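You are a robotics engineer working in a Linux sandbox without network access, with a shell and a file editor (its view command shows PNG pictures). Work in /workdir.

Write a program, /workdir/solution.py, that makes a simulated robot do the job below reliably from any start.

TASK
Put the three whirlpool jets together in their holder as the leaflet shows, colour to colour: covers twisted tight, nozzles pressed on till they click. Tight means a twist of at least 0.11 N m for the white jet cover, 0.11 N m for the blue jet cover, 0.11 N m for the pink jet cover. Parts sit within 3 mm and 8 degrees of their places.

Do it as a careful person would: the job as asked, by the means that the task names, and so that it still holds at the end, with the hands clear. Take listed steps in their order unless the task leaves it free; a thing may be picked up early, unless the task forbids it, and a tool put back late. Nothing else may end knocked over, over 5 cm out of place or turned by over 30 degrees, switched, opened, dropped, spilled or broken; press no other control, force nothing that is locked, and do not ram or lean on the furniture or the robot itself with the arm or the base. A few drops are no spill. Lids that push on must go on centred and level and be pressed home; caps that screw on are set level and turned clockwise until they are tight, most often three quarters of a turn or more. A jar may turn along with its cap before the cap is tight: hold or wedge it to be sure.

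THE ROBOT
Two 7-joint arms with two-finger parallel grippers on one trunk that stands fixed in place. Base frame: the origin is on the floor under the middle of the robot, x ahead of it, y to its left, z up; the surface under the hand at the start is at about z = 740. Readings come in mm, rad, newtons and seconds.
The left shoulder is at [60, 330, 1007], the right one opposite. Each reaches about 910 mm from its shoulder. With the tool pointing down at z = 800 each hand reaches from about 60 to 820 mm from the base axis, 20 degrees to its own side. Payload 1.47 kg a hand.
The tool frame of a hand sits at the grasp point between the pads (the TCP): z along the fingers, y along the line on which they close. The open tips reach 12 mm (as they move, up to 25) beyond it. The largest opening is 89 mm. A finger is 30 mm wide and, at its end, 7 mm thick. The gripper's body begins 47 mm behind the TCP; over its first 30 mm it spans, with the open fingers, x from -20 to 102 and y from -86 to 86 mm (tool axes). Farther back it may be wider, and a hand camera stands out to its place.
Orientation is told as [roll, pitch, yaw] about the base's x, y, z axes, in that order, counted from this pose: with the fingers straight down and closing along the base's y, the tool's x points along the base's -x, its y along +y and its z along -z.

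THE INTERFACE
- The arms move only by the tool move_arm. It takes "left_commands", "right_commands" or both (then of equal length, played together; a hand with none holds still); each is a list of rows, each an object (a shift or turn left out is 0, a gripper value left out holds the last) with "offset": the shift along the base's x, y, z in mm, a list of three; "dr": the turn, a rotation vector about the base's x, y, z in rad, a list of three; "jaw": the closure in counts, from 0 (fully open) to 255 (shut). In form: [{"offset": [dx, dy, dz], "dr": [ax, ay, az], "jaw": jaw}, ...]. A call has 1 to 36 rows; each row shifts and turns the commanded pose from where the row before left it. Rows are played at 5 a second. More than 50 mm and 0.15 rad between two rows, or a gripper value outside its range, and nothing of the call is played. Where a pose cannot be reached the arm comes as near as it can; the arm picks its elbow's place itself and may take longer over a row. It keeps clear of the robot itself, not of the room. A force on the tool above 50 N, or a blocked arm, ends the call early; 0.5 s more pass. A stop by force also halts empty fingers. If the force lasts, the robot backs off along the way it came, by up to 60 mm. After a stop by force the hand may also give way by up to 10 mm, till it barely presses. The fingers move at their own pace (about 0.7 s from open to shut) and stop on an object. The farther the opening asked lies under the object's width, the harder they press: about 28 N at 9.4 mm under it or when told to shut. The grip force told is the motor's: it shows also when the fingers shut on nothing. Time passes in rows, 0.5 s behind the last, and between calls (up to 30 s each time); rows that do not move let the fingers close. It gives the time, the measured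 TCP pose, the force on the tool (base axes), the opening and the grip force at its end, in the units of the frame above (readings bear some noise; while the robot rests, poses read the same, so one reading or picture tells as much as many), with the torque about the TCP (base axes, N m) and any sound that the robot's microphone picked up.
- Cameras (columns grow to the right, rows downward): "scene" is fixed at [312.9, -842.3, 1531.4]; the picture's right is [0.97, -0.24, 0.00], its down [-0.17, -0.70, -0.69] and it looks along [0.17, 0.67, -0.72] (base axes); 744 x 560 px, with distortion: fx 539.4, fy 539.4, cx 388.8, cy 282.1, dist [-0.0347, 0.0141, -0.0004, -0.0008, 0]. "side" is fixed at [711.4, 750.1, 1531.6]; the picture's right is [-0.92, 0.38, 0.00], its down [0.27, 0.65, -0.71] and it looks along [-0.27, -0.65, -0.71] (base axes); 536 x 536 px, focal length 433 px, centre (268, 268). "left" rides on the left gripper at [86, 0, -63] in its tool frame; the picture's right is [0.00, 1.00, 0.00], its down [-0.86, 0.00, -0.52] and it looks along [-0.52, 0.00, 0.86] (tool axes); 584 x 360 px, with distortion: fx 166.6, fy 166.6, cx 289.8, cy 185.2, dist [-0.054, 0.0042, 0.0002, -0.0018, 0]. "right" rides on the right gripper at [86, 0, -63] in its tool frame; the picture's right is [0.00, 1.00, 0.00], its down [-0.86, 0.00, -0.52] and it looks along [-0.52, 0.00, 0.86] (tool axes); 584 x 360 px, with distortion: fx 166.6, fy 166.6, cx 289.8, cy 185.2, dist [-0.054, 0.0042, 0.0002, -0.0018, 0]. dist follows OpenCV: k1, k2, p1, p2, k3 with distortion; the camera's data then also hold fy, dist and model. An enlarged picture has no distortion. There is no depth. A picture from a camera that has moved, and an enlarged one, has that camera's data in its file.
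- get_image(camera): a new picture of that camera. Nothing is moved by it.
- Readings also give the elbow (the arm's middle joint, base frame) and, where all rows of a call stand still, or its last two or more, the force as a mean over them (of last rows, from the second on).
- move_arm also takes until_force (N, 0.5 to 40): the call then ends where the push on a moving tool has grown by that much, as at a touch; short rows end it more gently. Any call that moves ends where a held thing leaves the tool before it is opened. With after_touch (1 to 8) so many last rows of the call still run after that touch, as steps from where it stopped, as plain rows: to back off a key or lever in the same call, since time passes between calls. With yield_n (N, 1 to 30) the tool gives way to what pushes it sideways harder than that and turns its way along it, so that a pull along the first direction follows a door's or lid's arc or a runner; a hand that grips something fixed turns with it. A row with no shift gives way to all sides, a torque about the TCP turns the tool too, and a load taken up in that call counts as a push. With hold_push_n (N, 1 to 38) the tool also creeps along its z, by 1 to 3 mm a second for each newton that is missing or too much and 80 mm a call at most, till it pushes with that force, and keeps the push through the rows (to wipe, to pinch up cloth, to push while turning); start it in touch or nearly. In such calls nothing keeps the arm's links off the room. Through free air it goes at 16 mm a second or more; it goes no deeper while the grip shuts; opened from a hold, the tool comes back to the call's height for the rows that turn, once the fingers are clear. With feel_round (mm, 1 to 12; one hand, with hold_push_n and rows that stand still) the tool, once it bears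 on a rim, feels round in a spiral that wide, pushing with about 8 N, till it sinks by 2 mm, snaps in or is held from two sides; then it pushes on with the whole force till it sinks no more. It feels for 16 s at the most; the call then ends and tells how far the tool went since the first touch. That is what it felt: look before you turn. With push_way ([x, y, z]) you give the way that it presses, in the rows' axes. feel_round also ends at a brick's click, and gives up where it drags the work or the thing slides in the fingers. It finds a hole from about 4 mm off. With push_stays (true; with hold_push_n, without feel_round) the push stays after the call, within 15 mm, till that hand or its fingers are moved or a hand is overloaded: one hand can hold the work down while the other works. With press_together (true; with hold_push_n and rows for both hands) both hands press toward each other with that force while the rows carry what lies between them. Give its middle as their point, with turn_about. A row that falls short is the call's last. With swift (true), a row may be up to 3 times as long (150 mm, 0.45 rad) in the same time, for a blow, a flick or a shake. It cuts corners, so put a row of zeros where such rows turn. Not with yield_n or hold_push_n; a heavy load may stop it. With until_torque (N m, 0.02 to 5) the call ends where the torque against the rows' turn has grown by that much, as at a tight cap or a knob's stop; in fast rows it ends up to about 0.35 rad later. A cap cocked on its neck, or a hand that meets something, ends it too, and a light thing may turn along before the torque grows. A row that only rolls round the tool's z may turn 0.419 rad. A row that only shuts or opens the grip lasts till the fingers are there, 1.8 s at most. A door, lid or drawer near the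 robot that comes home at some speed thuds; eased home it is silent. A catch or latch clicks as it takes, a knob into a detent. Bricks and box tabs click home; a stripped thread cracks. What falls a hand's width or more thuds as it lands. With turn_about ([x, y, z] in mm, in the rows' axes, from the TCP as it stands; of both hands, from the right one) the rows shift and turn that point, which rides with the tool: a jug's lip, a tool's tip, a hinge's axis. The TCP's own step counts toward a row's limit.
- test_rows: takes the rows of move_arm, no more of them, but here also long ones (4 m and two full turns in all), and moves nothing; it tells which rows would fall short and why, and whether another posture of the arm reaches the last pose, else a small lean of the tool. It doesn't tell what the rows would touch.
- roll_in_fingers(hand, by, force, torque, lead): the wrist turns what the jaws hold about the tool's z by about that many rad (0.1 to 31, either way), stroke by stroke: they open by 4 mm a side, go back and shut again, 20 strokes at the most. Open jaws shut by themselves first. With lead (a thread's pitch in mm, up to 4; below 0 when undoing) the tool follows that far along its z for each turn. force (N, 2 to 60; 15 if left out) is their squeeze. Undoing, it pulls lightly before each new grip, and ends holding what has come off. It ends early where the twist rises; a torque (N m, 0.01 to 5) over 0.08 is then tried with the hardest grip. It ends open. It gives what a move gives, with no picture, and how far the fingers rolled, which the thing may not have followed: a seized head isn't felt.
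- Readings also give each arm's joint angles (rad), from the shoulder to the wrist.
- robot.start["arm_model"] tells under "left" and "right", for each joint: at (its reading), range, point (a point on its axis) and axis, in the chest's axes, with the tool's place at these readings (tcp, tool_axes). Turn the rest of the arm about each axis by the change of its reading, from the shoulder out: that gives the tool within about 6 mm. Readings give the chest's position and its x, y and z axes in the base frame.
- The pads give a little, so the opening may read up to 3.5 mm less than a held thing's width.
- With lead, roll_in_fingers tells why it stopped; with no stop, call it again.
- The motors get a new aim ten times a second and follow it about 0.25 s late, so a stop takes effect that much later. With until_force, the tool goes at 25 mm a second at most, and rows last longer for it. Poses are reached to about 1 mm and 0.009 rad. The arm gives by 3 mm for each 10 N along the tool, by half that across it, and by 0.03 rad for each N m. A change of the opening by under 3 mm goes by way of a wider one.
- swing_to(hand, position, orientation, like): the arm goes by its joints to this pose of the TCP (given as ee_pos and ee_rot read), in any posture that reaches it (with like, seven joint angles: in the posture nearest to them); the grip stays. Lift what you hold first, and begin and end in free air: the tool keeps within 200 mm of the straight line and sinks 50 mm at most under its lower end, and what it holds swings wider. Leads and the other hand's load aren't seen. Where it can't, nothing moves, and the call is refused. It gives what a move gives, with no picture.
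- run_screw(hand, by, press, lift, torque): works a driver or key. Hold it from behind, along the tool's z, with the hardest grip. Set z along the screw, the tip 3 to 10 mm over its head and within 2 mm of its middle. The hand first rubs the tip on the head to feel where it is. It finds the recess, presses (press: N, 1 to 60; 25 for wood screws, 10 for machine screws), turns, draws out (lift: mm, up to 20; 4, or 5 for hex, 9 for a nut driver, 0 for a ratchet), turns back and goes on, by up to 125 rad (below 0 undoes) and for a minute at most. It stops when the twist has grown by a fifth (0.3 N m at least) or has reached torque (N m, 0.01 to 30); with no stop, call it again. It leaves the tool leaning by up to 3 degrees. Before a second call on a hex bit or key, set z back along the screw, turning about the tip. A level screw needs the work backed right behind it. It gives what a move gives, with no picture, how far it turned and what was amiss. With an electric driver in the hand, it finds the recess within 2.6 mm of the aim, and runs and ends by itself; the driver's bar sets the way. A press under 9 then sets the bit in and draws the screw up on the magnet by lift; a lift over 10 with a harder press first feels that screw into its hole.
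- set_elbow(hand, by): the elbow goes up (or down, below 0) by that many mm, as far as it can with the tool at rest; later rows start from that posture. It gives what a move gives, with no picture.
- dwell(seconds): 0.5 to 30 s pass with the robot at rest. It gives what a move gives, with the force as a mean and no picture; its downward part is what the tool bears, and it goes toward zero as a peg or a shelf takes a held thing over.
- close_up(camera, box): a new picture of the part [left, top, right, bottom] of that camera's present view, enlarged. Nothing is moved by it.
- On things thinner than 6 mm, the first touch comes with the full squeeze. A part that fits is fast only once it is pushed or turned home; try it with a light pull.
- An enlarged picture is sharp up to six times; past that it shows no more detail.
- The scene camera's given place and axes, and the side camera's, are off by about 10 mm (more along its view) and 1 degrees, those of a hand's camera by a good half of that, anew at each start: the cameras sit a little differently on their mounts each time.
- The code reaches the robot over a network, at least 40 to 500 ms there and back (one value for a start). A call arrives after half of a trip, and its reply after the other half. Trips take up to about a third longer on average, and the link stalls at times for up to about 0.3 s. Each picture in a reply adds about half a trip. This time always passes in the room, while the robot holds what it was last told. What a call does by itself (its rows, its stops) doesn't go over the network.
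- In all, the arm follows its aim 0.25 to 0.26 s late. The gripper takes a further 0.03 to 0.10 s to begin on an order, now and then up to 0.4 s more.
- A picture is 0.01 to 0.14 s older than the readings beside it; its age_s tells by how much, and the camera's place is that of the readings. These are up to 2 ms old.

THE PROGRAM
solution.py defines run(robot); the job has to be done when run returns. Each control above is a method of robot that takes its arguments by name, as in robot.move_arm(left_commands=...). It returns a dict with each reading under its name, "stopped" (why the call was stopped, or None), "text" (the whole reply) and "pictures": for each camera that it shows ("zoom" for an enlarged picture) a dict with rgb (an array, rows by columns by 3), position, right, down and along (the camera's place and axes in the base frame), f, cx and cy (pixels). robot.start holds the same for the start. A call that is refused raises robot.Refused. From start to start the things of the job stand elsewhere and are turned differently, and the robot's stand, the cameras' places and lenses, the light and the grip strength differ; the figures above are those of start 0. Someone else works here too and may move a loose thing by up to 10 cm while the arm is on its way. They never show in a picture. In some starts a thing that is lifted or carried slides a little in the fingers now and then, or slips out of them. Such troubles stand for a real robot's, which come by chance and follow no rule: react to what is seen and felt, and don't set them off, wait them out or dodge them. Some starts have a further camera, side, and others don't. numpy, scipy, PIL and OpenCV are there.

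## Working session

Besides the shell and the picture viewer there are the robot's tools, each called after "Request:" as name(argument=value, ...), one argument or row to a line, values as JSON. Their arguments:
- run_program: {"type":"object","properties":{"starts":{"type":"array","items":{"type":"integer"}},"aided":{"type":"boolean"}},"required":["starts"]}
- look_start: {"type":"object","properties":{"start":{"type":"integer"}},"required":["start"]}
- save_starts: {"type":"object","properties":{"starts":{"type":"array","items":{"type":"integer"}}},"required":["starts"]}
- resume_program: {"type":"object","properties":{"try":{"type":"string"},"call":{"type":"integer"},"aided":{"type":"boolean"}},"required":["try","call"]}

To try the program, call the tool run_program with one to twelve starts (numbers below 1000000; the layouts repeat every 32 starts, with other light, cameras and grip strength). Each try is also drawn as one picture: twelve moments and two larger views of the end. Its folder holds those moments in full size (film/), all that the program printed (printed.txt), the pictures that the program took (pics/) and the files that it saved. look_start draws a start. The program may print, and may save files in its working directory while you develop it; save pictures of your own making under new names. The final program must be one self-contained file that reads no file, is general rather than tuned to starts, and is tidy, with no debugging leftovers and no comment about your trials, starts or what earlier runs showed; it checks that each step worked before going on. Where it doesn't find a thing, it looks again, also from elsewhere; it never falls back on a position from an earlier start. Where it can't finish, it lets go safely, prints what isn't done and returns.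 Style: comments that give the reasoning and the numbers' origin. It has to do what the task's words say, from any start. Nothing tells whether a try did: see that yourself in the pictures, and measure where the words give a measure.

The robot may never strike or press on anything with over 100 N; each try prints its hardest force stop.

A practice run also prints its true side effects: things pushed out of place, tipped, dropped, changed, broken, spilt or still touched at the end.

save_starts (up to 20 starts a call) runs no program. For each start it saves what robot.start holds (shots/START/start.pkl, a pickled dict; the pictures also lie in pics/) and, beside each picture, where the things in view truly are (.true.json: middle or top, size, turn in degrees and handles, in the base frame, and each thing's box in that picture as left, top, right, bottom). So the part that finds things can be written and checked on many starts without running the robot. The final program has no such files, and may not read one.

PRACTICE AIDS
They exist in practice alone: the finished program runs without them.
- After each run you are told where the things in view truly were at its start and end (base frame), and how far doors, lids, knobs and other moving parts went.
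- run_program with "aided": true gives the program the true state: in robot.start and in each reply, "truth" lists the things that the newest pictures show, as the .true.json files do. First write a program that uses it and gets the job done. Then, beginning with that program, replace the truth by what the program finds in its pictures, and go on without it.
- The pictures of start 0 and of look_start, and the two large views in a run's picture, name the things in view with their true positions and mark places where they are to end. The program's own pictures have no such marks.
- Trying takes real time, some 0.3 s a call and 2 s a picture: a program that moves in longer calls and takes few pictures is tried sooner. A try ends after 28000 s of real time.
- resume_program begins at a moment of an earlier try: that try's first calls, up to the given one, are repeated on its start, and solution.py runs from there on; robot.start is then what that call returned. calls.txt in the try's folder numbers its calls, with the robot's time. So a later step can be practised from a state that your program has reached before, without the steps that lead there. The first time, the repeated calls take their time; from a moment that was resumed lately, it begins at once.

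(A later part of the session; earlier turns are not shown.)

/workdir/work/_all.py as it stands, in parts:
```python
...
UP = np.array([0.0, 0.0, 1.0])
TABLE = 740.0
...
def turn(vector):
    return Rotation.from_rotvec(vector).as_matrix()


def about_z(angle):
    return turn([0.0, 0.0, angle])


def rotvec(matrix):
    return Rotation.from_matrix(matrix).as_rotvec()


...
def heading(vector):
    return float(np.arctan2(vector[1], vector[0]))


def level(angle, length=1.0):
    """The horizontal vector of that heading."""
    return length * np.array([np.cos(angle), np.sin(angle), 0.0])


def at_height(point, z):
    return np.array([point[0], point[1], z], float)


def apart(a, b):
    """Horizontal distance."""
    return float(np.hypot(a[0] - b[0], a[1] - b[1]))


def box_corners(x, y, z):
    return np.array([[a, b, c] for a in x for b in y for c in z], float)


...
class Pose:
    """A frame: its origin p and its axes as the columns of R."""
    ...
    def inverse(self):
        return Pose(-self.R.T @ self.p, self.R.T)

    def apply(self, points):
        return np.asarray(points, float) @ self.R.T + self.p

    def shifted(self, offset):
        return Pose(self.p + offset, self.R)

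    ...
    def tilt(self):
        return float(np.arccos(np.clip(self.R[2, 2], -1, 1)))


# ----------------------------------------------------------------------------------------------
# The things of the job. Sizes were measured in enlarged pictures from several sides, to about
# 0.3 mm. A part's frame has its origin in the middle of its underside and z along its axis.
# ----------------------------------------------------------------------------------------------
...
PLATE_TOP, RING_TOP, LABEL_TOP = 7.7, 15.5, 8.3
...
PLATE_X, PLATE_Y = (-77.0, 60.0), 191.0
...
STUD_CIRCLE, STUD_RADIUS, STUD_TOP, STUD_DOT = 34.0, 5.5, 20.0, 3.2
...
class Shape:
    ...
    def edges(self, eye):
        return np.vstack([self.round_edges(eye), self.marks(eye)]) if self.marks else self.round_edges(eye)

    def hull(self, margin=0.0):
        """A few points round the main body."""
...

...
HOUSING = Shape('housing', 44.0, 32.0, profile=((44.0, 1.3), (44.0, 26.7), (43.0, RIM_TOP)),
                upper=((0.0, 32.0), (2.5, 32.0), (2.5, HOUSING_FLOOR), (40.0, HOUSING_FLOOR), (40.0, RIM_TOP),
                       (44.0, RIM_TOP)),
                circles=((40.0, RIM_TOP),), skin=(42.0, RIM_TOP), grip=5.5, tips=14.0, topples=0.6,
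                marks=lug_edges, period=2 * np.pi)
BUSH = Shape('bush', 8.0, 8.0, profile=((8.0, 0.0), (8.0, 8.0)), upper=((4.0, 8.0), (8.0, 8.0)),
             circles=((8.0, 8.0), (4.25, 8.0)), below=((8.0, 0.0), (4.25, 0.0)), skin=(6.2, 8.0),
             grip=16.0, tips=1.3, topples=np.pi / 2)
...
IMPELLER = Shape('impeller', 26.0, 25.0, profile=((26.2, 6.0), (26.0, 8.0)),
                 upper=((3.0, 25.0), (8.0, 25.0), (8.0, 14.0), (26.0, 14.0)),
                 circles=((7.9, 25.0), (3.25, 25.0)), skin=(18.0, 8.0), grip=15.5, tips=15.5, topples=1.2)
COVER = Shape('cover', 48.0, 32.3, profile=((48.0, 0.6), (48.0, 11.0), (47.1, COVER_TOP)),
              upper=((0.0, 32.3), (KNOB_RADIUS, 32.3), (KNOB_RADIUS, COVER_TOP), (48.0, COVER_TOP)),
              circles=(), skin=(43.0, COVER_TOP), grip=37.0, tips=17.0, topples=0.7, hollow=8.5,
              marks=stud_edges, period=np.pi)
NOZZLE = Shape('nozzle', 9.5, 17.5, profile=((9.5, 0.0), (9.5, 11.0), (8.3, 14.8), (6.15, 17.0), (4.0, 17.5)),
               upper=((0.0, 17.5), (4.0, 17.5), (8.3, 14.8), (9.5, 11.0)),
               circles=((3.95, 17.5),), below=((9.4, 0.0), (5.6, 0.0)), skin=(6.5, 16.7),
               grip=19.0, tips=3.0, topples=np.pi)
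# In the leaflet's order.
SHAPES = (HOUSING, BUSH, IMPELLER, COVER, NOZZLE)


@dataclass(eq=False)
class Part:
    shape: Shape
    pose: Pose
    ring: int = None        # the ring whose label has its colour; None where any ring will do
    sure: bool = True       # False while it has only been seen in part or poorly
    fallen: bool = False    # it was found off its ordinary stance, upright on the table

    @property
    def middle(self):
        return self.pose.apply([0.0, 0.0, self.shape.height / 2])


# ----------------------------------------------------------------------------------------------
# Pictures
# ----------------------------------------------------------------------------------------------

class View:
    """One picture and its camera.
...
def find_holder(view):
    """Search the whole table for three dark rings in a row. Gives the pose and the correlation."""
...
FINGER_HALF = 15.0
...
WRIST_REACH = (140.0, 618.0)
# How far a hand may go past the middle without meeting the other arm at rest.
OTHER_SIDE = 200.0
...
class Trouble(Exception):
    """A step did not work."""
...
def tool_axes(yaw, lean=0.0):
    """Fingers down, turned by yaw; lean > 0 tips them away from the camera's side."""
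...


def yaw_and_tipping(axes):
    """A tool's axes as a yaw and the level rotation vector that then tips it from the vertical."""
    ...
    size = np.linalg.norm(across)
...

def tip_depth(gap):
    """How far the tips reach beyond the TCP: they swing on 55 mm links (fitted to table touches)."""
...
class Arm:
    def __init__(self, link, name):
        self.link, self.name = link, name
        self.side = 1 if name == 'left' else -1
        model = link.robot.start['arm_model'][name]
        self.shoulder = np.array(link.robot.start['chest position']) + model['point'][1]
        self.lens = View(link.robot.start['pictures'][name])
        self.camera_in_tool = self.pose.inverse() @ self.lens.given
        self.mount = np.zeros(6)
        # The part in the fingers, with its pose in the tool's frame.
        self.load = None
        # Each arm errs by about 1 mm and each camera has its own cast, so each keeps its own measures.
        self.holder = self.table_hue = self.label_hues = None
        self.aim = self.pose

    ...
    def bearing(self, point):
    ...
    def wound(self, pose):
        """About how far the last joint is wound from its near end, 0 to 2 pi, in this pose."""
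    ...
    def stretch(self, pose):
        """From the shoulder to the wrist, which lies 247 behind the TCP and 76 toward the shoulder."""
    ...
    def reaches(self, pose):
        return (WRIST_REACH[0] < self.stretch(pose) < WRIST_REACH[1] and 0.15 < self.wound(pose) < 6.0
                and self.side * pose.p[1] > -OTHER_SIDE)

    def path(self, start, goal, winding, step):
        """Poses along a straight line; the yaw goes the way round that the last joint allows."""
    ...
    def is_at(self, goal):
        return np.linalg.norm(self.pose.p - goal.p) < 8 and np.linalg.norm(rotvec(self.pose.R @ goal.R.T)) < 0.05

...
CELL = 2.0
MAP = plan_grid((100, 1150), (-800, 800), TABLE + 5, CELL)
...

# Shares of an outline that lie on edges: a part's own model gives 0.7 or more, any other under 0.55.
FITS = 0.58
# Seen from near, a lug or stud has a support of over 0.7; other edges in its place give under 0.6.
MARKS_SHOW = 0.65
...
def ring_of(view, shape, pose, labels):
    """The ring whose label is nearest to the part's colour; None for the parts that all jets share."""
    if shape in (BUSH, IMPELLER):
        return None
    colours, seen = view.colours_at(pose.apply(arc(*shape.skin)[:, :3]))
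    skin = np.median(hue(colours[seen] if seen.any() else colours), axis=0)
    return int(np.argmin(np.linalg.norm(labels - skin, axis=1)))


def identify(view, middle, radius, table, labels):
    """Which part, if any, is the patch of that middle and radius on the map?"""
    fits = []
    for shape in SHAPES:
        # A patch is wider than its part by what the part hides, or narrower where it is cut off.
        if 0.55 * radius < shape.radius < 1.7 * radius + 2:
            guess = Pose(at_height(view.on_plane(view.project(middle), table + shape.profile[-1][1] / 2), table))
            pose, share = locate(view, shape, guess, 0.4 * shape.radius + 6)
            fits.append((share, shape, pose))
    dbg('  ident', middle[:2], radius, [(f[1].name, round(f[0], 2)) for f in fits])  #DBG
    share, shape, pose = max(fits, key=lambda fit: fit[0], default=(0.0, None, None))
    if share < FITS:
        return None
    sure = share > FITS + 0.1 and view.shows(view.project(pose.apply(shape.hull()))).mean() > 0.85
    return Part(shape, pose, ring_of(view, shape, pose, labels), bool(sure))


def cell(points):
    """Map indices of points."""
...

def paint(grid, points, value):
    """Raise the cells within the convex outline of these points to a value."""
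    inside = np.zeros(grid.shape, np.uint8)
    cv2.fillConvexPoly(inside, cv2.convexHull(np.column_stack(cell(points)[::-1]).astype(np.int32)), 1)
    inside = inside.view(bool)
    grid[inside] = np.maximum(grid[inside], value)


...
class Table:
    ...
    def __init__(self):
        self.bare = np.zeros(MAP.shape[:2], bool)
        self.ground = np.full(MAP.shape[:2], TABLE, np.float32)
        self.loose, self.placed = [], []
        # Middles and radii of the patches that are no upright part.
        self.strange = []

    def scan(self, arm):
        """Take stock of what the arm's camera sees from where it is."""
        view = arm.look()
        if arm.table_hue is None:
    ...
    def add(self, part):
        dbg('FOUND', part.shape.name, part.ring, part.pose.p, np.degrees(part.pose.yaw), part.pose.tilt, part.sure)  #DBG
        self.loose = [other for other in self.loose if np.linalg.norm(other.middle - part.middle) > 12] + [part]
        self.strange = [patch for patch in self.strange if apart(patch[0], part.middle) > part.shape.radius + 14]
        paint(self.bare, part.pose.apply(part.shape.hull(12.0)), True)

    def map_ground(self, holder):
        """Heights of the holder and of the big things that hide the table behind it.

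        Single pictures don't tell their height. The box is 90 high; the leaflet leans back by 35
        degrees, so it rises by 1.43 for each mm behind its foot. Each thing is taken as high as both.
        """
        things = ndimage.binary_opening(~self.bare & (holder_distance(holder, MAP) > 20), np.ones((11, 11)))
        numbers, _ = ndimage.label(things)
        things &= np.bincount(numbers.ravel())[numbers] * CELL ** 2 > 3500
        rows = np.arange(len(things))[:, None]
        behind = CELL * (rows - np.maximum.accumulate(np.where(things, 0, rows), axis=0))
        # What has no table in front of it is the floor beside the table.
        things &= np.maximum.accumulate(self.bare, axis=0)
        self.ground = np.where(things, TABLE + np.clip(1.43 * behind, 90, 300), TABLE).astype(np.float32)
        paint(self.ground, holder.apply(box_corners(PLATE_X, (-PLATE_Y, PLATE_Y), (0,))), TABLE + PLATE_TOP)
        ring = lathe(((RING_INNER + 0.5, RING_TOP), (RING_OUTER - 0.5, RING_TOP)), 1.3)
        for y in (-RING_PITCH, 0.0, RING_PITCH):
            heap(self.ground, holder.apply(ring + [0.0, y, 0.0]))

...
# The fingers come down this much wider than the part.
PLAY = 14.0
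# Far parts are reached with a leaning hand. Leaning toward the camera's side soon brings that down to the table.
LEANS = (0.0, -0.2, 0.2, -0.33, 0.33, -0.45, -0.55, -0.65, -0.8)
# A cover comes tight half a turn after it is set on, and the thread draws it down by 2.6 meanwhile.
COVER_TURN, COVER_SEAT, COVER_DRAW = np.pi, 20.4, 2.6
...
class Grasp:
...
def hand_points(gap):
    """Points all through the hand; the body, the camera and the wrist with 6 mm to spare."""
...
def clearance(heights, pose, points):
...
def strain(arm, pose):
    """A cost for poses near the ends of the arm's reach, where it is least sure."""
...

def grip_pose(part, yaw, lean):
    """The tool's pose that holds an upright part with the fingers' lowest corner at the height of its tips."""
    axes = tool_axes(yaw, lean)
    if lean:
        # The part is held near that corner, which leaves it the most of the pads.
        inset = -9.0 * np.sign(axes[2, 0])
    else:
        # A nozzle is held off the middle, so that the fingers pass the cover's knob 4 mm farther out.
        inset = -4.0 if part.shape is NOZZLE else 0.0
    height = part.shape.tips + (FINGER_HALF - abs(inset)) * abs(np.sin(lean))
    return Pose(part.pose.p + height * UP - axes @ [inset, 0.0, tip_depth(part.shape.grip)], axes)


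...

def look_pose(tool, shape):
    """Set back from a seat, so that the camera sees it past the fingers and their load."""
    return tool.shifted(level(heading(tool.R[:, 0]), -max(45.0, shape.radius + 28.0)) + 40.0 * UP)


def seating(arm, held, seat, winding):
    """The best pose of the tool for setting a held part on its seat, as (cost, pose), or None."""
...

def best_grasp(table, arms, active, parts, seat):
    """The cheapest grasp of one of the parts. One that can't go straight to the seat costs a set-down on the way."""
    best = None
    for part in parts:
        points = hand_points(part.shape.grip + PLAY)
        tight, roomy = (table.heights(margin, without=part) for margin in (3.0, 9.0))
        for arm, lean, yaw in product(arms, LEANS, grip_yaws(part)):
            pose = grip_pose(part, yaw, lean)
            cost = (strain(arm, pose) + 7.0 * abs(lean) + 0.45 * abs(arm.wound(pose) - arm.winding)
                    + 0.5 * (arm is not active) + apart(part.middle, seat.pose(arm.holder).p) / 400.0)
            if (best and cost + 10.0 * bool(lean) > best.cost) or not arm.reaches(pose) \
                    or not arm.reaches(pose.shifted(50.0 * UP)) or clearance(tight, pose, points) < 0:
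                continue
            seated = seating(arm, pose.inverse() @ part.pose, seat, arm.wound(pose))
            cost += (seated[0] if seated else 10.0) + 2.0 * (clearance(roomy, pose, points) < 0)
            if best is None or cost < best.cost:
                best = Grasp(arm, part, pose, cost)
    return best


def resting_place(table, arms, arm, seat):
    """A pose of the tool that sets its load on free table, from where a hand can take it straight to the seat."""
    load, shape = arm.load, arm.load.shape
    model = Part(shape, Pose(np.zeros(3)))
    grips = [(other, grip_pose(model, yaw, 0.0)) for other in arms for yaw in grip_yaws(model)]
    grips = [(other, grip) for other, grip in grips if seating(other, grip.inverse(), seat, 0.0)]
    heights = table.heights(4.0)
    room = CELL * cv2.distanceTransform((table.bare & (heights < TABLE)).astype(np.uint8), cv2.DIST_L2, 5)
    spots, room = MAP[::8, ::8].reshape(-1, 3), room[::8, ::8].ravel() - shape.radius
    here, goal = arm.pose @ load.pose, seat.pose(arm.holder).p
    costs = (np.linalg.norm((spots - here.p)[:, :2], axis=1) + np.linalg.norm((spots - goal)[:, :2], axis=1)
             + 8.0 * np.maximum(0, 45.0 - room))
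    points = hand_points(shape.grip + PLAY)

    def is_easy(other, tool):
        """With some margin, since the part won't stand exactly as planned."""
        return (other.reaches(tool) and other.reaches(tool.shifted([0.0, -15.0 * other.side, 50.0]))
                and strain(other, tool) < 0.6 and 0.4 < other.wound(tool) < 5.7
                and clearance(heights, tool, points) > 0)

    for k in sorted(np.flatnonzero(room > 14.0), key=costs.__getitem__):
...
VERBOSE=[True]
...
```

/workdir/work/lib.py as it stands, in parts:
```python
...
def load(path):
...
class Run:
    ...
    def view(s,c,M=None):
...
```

```bash
cd /workdir; rm -rf work/src_017; cp -r src work/src_017; python3 - <<'E'
def sub(p,a,b,n=1):
    s=open(p).read(); assert s.count(a)>=1,(p,a); assert n==0 or s.count(a)==n,(p,a,s.count(a)); open(p,'w').write(s.replace(a,b))
# shapes
p='src/b_shapes.py'
sub(p,"""    fallen: bool = False    # it was found off its ordinary stance, upright on the table
""","""    fallen: bool = False    # it may lie in any way, and not just upright on the table
""")
sub(p,"""        return self.pose.apply([0.0, 0.0, self.shape.height / 2])
""","""        return self.pose.apply([0.0, 0.0, self.shape.height / 2])

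    @property
    def foot(self):
        \"\"\"The point under its middle, at the height of its lowest point.\"\"\"
        return at_height(self.middle, self.pose.apply(self.shape.surface)[:, 2].min())
""")
sub(p,"""SHAPES = (HOUSING, BUSH, IMPELLER, COVER, NOZZLE)
""","""SHAPES = (HOUSING, BUSH, IMPELLER, COVER, NOZZLE)
# These are alike for all jets; the others have their jet's colour.
PLAIN = (BUSH, IMPELLER)
# These fit between the pads whichever way they lie.
SMALL = (BUSH, NOZZLE)
""")
# arm
p='src/d_arm.py'
sub(p,"""        return (WRIST_REACH[0] < self.stretch(pose) < WRIST_REACH[1] and 0.15 < self.wound(pose) < 6.0
                and self.side * pose.p[1] > -OTHER_SIDE)
""","""        # The wrist bends far only with the fingers pointing away from the shoulder.
        outward, sideways, _ = pose.R[:, 2] @ about_z(self.bearing(pose.p))
        return (-0.35 < outward < np.sin(0.01 - LEAN_RANGE[0]) and abs(sideways) < 0.52
                and self.side * pose.p[1] > -OTHER_SIDE and 0.15 < self.wound(pose) < 6.0
                and WRIST_REACH[0] < self.stretch(pose) < WRIST_REACH[1])
""")
sub(p,"""# How far a hand may go past""","""# Leaning farther one way brings the wrist down among the parts, the other way the camera.
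LEAN_RANGE = (-0.9, 0.33)
# How far a hand may go past""")
sub(p,"""        # The part in the fingers, with its pose in the tool's frame.
        self.load = None
""","""        # The part in the fingers, with its pose in the tool's frame, and the gap that holds it.
        self.load, self.width = None, 0.0
""")
# parts
p='src/g_parts.py'
sub(p,"""# Shares of an outline that lie on edges: a part's own model gives 0.7 or more, any other under 0.55.
FITS = 0.58
""","""# Shares of an outline that lie on edges. Seen well, a part gives 0.7 or more in its true pose; the
# model of another part gives under 0.55, and the best of all poses on other things under 0.65.
FITS, FITS_WELL = 0.58, 0.66
""")
sub(p,"if shape in (BUSH, IMPELLER):\n        return None","if shape in PLAIN:\n        return None")
sub(p,"sure = share > FITS + 0.1 and","sure = share > FITS_WELL and")
sub(p,"""        self.strange = []

""","""        self.strange = []
        # Poses of the tool in which a grasp has failed.
        self.failed = []

""")
sub(p,"""def paint(grid, points, value):
    \"\"\"Raise the cells within the convex outline of these points to a value.\"\"\"
    inside = np.zeros(grid.shape, np.uint8)
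    cv2.fillConvexPoly(inside, cv2.convexHull(np.column_stack(cell(points)[::-1]).astype(np.int32)), 1)
    inside = inside.view(bool)
    grid[inside] = np.maximum(grid[inside], value)
""","""def cells_within(points):
    \"\"\"The cells within the convex outline of these points.\"\"\"
    inside = np.zeros(MAP.shape[:2], np.uint8)
    cv2.fillConvexPoly(inside, cv2.convexHull(np.column_stack(cell(points)[::-1]).astype(np.int32)), 1)
    return inside.view(bool)
""")
sub(p,"paint(self.bare, part.pose.apply(part.shape.hull(12.0)), True)","self.bare |= cells_within(part.pose.apply(part.shape.hull(12.0)))")
sub(p,"paint(self.ground, holder.apply(box_corners(PLATE_X, (-PLATE_Y, PLATE_Y), (0,))), TABLE + PLATE_TOP)","self.ground[cells_within(holder.apply(box_corners(PLATE_X, (-PLATE_Y, PLATE_Y), (0,))))] = TABLE + PLATE_TOP")
sub(p,"""    def map_ground(self, holder):""","""    def forget(self, part):
        self.loose = [other for other in self.loose if other is not part]

    def map_ground(self, holder):""")
# plan
p='src/h_plan.py'
s=open(p).read()
a=s.index("def grip_pose(part, yaw, lean):"); b=s.index("def look_pose(")
s=s[:a]+'''def grip_pose(shape, yaw, lean):
    """The tool's pose on a part that stands at the origin, with the fingers' lowest corner at the height of its tips."""
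    axes = tool_axes(yaw, lean)
    if lean:
        # The part is held near that corner, which leaves it the most of the pads.
        inset = -9.0 * np.sign(axes[2, 0])
    else:
        # A nozzle is held off the middle, so that the fingers pass the cover's knob 4 mm farther out.
        inset = -4.0 if shape is NOZZLE else 0.0
    height = shape.tips + (FINGER_HALF - abs(inset)) * abs(np.sin(lean))
    return Pose(height * UP - axes @ [inset, 0.0, tip_depth(shape.grip)], axes)


def grip_yaws(shape):
    """Yaws of the hand against a part's own."""
    # A cover is held on the flats between the knob's twelve lobes, with the studs beside the fingers, one in view.
    return np.radians([15, 45, 135, 165, 195, 225, 315, 345] if shape is COVER else np.arange(0, 360, 15))


def righting(held):
    """The lean of the hand that brings a held part nearest to upright, and the tilt that then remains."""
    leans = np.linspace(*LEAN_RANGE, 124)
    uprightness = -np.sin(leans) * held.R[0, 2] - np.cos(leans) * held.R[2, 2]
    return float(leans[np.argmax(uprightness)]), float(np.arccos(min(uprightness.max(), 1.0)))


def upright_grips(part):
    """Poses of the tool that hold a standing part, each with a cost."""
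    for lean, yaw in product(LEANS, part.pose.yaw + grip_yaws(part.shape)):
        yield grip_pose(part.shape, yaw, lean).shifted(part.pose.p), 7.0 * abs(lean)


def fallen_grips(part):
    """Poses of the tool that hold a fallen part, each with a cost.

    The fingers close level and across the part's axis, so that a change of lean can right it. A
    nozzle is about as high as wide, so it can be got out of a corner in any other way as well.
    """
    shape, axis, foot = part.shape, part.pose.R[:, 2], part.foot
    # The cover's studs may be anywhere, so the fingers stay over them. Other parts can be held higher than usual.
    lifts = [STUD_TOP + 2.0 - shape.tips] if shape is COVER else np.array([0.0, 0.2, 0.4]) * (shape.height - shape.tips)
    for yaw in heading(axis) + np.radians(np.arange(0, 360, 15)):
        closing = level(yaw + np.pi / 2)
        askew = abs(closing @ axis)
        if askew > 0.2 and shape is not NOZZLE:
            continue
        if shape in SMALL:
            stance = Pose(foot)
        else:
            anchor, tilted = (shape.tips + 6.0) * UP, turn(closing * np.arctan2(axis @ level(yaw), axis[2]))
            stance = Pose(part.pose.apply(anchor) - tilted @ anchor, tilted)
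        for lean in LEANS:
            grip = grip_pose(shape, yaw, lean)
            remains = righting((stance @ grip).inverse() @ part.pose)[1]
            for lift, aside in product(lifts, (0.0,) if lean else (0.0, 5.0, -5.0, 9.0)):
                yield (stance @ grip.shifted(lift * UP + level(yaw, aside)),
                       4.0 * abs(lean) + 6.0 * (remains + askew) + lift + 0.3 * abs(aside))


'''+s[b:]
a=s.index("def best_grasp(")
s=s[:a]+'''def best_grasp(table, arms, active, parts, seat):
    """The cheapest grasp of one of the parts, or None."""
    best = None
    for part in parts:
        fits = [(table.heights(margin, without=part), part.shape.grip + play, cost) for margin, play, cost in ROOM]
        for (pose, cost), arm in product(fallen_grips(part) if part.fallen else upright_grips(part), arms):
            cost += (strain(arm, pose) + 0.45 * abs(arm.wound(pose) - arm.winding) + 0.5 * (arm is not active)
                     + apart(part.middle, seat.pose(arm.holder).p) / 400.0)
            if (best and cost > best.cost) or not (arm.reaches(pose) and arm.reaches(pose.shifted(50.0 * UP))):
                continue
            gap, tightness = next(((gap, extra) for heights, gap, extra in fits
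                                   if clearance(heights, pose, hand_points(gap)) >= 0), (None, None))
            if gap is None:
                continue
            # A part that can't go straight to its seat has to be set down on the way.
            seated = not part.fallen and seating(arm, pose.inverse() @ part.pose, seat, arm.wound(pose))
            cost += tightness + (seated[0] if seated else 10.0) + 4.0 * sum(
                apart(pose.p, other.p) < 10 and angle_between(pose, other) < 0.4 for other in table.failed)
            if best is None or cost < best.cost:
                best = Grasp(arm, part, pose, gap, cost)
    return best


def resting_place(table, arms, arm, seat):
    """A pose of the tool that sets its load on free table, from where a hand can take it straight to the seat."""
    shape = arm.load.shape
    lean, _ = righting(arm.load.pose)
    # The load as it will hang, with the tool at the origin and at no yaw.
    hanging = Part(shape, Pose(np.zeros(3), tool_axes(0.0, lean)) @ arm.load.pose)
    foot = hanging.foot
    grips = [(other, grip_pose(shape, yaw, 0.0)) for other in arms for yaw in grip_yaws(shape)]
    grips = [(other, grip) for other, grip in grips if seating(other, grip.inverse(), seat, 0.0)]
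    heights = table.heights(4.0)
    room = CELL * cv2.distanceTransform((table.bare & (heights < TABLE)).astype(np.uint8), cv2.DIST_L2, 5)
    spots, room = MAP[::8, ::8].reshape(-1, 3), room[::8, ::8].ravel() - shape.radius
    here, goal = arm.pose, seat.pose(arm.holder).p
    costs = (np.linalg.norm((spots - here.p)[:, :2], axis=1) + np.linalg.norm((spots - goal)[:, :2], axis=1)
             + 8.0 * np.maximum(0, 45.0 - room))
    points = hand_points(shape.grip + PLAY)

    def is_easy(other, tool):
        """With some margin, since the part won't stand exactly as planned."""
        return (other.reaches(tool) and other.reaches(tool.shifted([0.0, -15.0 * other.side, 50.0]))
                and strain(other, tool) < 0.6 and 0.4 < other.wound(tool) < 5.7
                and clearance(heights, tool, points) > 0)

    for k in sorted(np.flatnonzero(room > 14.0), key=costs.__getitem__):
        spot = at_height(spots[k], arm.holder.p[2])
        if not any(other.reaches(Pose(spot, tool_axes(other.bearing(spot) + np.pi))) for other, _ in grips):
            continue
        for spin in sorted(np.arange(-3.0, 3.1, 0.5), key=abs):
            yaw = yaw_and_tipping(here.R)[0] + arm.bearing(spot) - arm.bearing(here.p) + spin
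            tool = Pose(spot - about_z(yaw) @ foot, tool_axes(yaw, lean))
            rest = Pose(spot, about_z(yaw + hanging.pose.yaw))
            if is_easy(arm, tool) and any(is_easy(other, rest @ grip) for other, grip in grips):
                return tool
    raise Trouble('there is no free place to set the part down')


'''
s=s.replace("""PLAY = 14.0
""","""PLAY = 14.0
# Margin to other things, play and cost of a grasp, from roomy to just possible.
ROOM = ((9.0, PLAY, 0.0), (3.0, PLAY, 2.0), (0.0, PLAY / 2, 14.0))
""")
s=s.replace("""    pose: Pose
    cost: float""","""    pose: Pose
    gap: float
    cost: float""")
open(p,'w').write(s)
sub('src/a_head.py',"""        return float(np.arccos(np.clip(self.R[2, 2], -1, 1)))
""","""        return float(np.arccos(np.clip(self.R[2, 2], -1, 1)))


def angle_between(a, b):
    return float(np.linalg.norm(rotvec(a.R @ b.R.T)))
""")
sub('src/d_arm.py',"np.linalg.norm(rotvec(self.pose.R @ goal.R.T)) < 0.05","angle_between(self.pose, goal) < 0.05")
E
cat > work/t21.py <<'E'
import sys; sys.path.insert(0,'/workdir/work')
from lib import *
import _all; _all.VERBOSE[0]=False
for d in sorted(glob.glob('/workdir/runs/01[467]_*')):
    out=[]
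    for h in ('left','right'):
        p,s=find_holder(View(load(d+'/pics/000_'+h))); out.append((round(s,2),p.p[:2].round().tolist(),round(p.yaw,2)))
    print(d.split('/')[-1],out)
E
python3 work/t21.py
```

```text
014_start1 [(0.76, [607.0, -54.0], 0.0), (0.8, [598.0, -51.0], 0.0)]
014_start12 [(0.78, [559.0, 0.0], 0.0), (0.74, [553.0, -9.0], 0.0)]
014_start13 [(0.64, [598.0, -45.0], 0.0), (0.86, [601.0, -48.0], 0.0)]
014_start2 [(0.78, [595.0, -51.0], 0.0), (0.75, [595.0, -54.0], 0.0)]
014_start3 [(0.84, [550.0, -6.0], 0.0), (0.78, [553.0, -3.0], 0.0)]
014_start4 [(0.77, [550.0, 3.0], 0.0), (0.8, [544.0, 6.0], 0.0)]
014_start5 [(0.73, [613.0, 45.0], 0.0), (0.76, [595.0, 51.0], 0.0)]
014_start9 [(0.88, [541.0, 9.0], 0.0), (0.89, [547.0, 0.0], 0.0)]
016_start34 [(0.71, [601.0, -66.0], 0.0), (0.88, [595.0, -51.0], 0.0)]
016_start35 [(0.79, [544.0, -3.0], 0.0), (0.96, [547.0, 3.0], 0.0)]
016_start36 [(0.86, [547.0, 9.0], 0.0), (0.79, [550.0, 0.0], 0.0)]
016_start38 [(0.76, [550.0, 57.0], 0.0), (0.85, [550.0, 54.0], 0.0)]
016_start39 [(0.75, [556.0, -105.0], 0.0), (0.76, [547.0, -105.0], 0.0)]
016_start40 [(0.75, [544.0, 57.0], 0.0), (0.36, [541.0, 30.0], 0.0)]
016_start42 [(0.71, [550.0, -102.0], 0.0), (0.66, [550.0, -111.0], 0.0)]
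016_start43 [(0.68, [550.0, -60.0], 0.0), (0.84, [550.0, -57.0], 0.0)]
016_start46 [(0.74, [592.0, -45.0], 0.0), (0.67, [610.0, -48.0], 0.0)]
016_start47 [(0.79, [553.0, 105.0], 0.0), (0.72, [556.0, 102.0], 0.0)]
017_start35 [(0.79, [544.0, -3.0], 0.0), (0.96, [547.0, 3.0], 0.0)]
017_start36 [(0.86, [547.0, 9.0], 0.0), (0.79, [550.0, 0.0], 0.0)]
017_start38 [(0.76, [550.0, 57.0], 0.0), (0.85, [550.0, 54.0], 0.0)]
017_start43 [(0.68, [550.0, -60.0], 0.0), (0.84, [550.0, -57.0], 0.0)]
017_start47 [(0.79, [553.0, 105.0], 0.0), (0.72, [556.0, 102.0], 0.0)]
```

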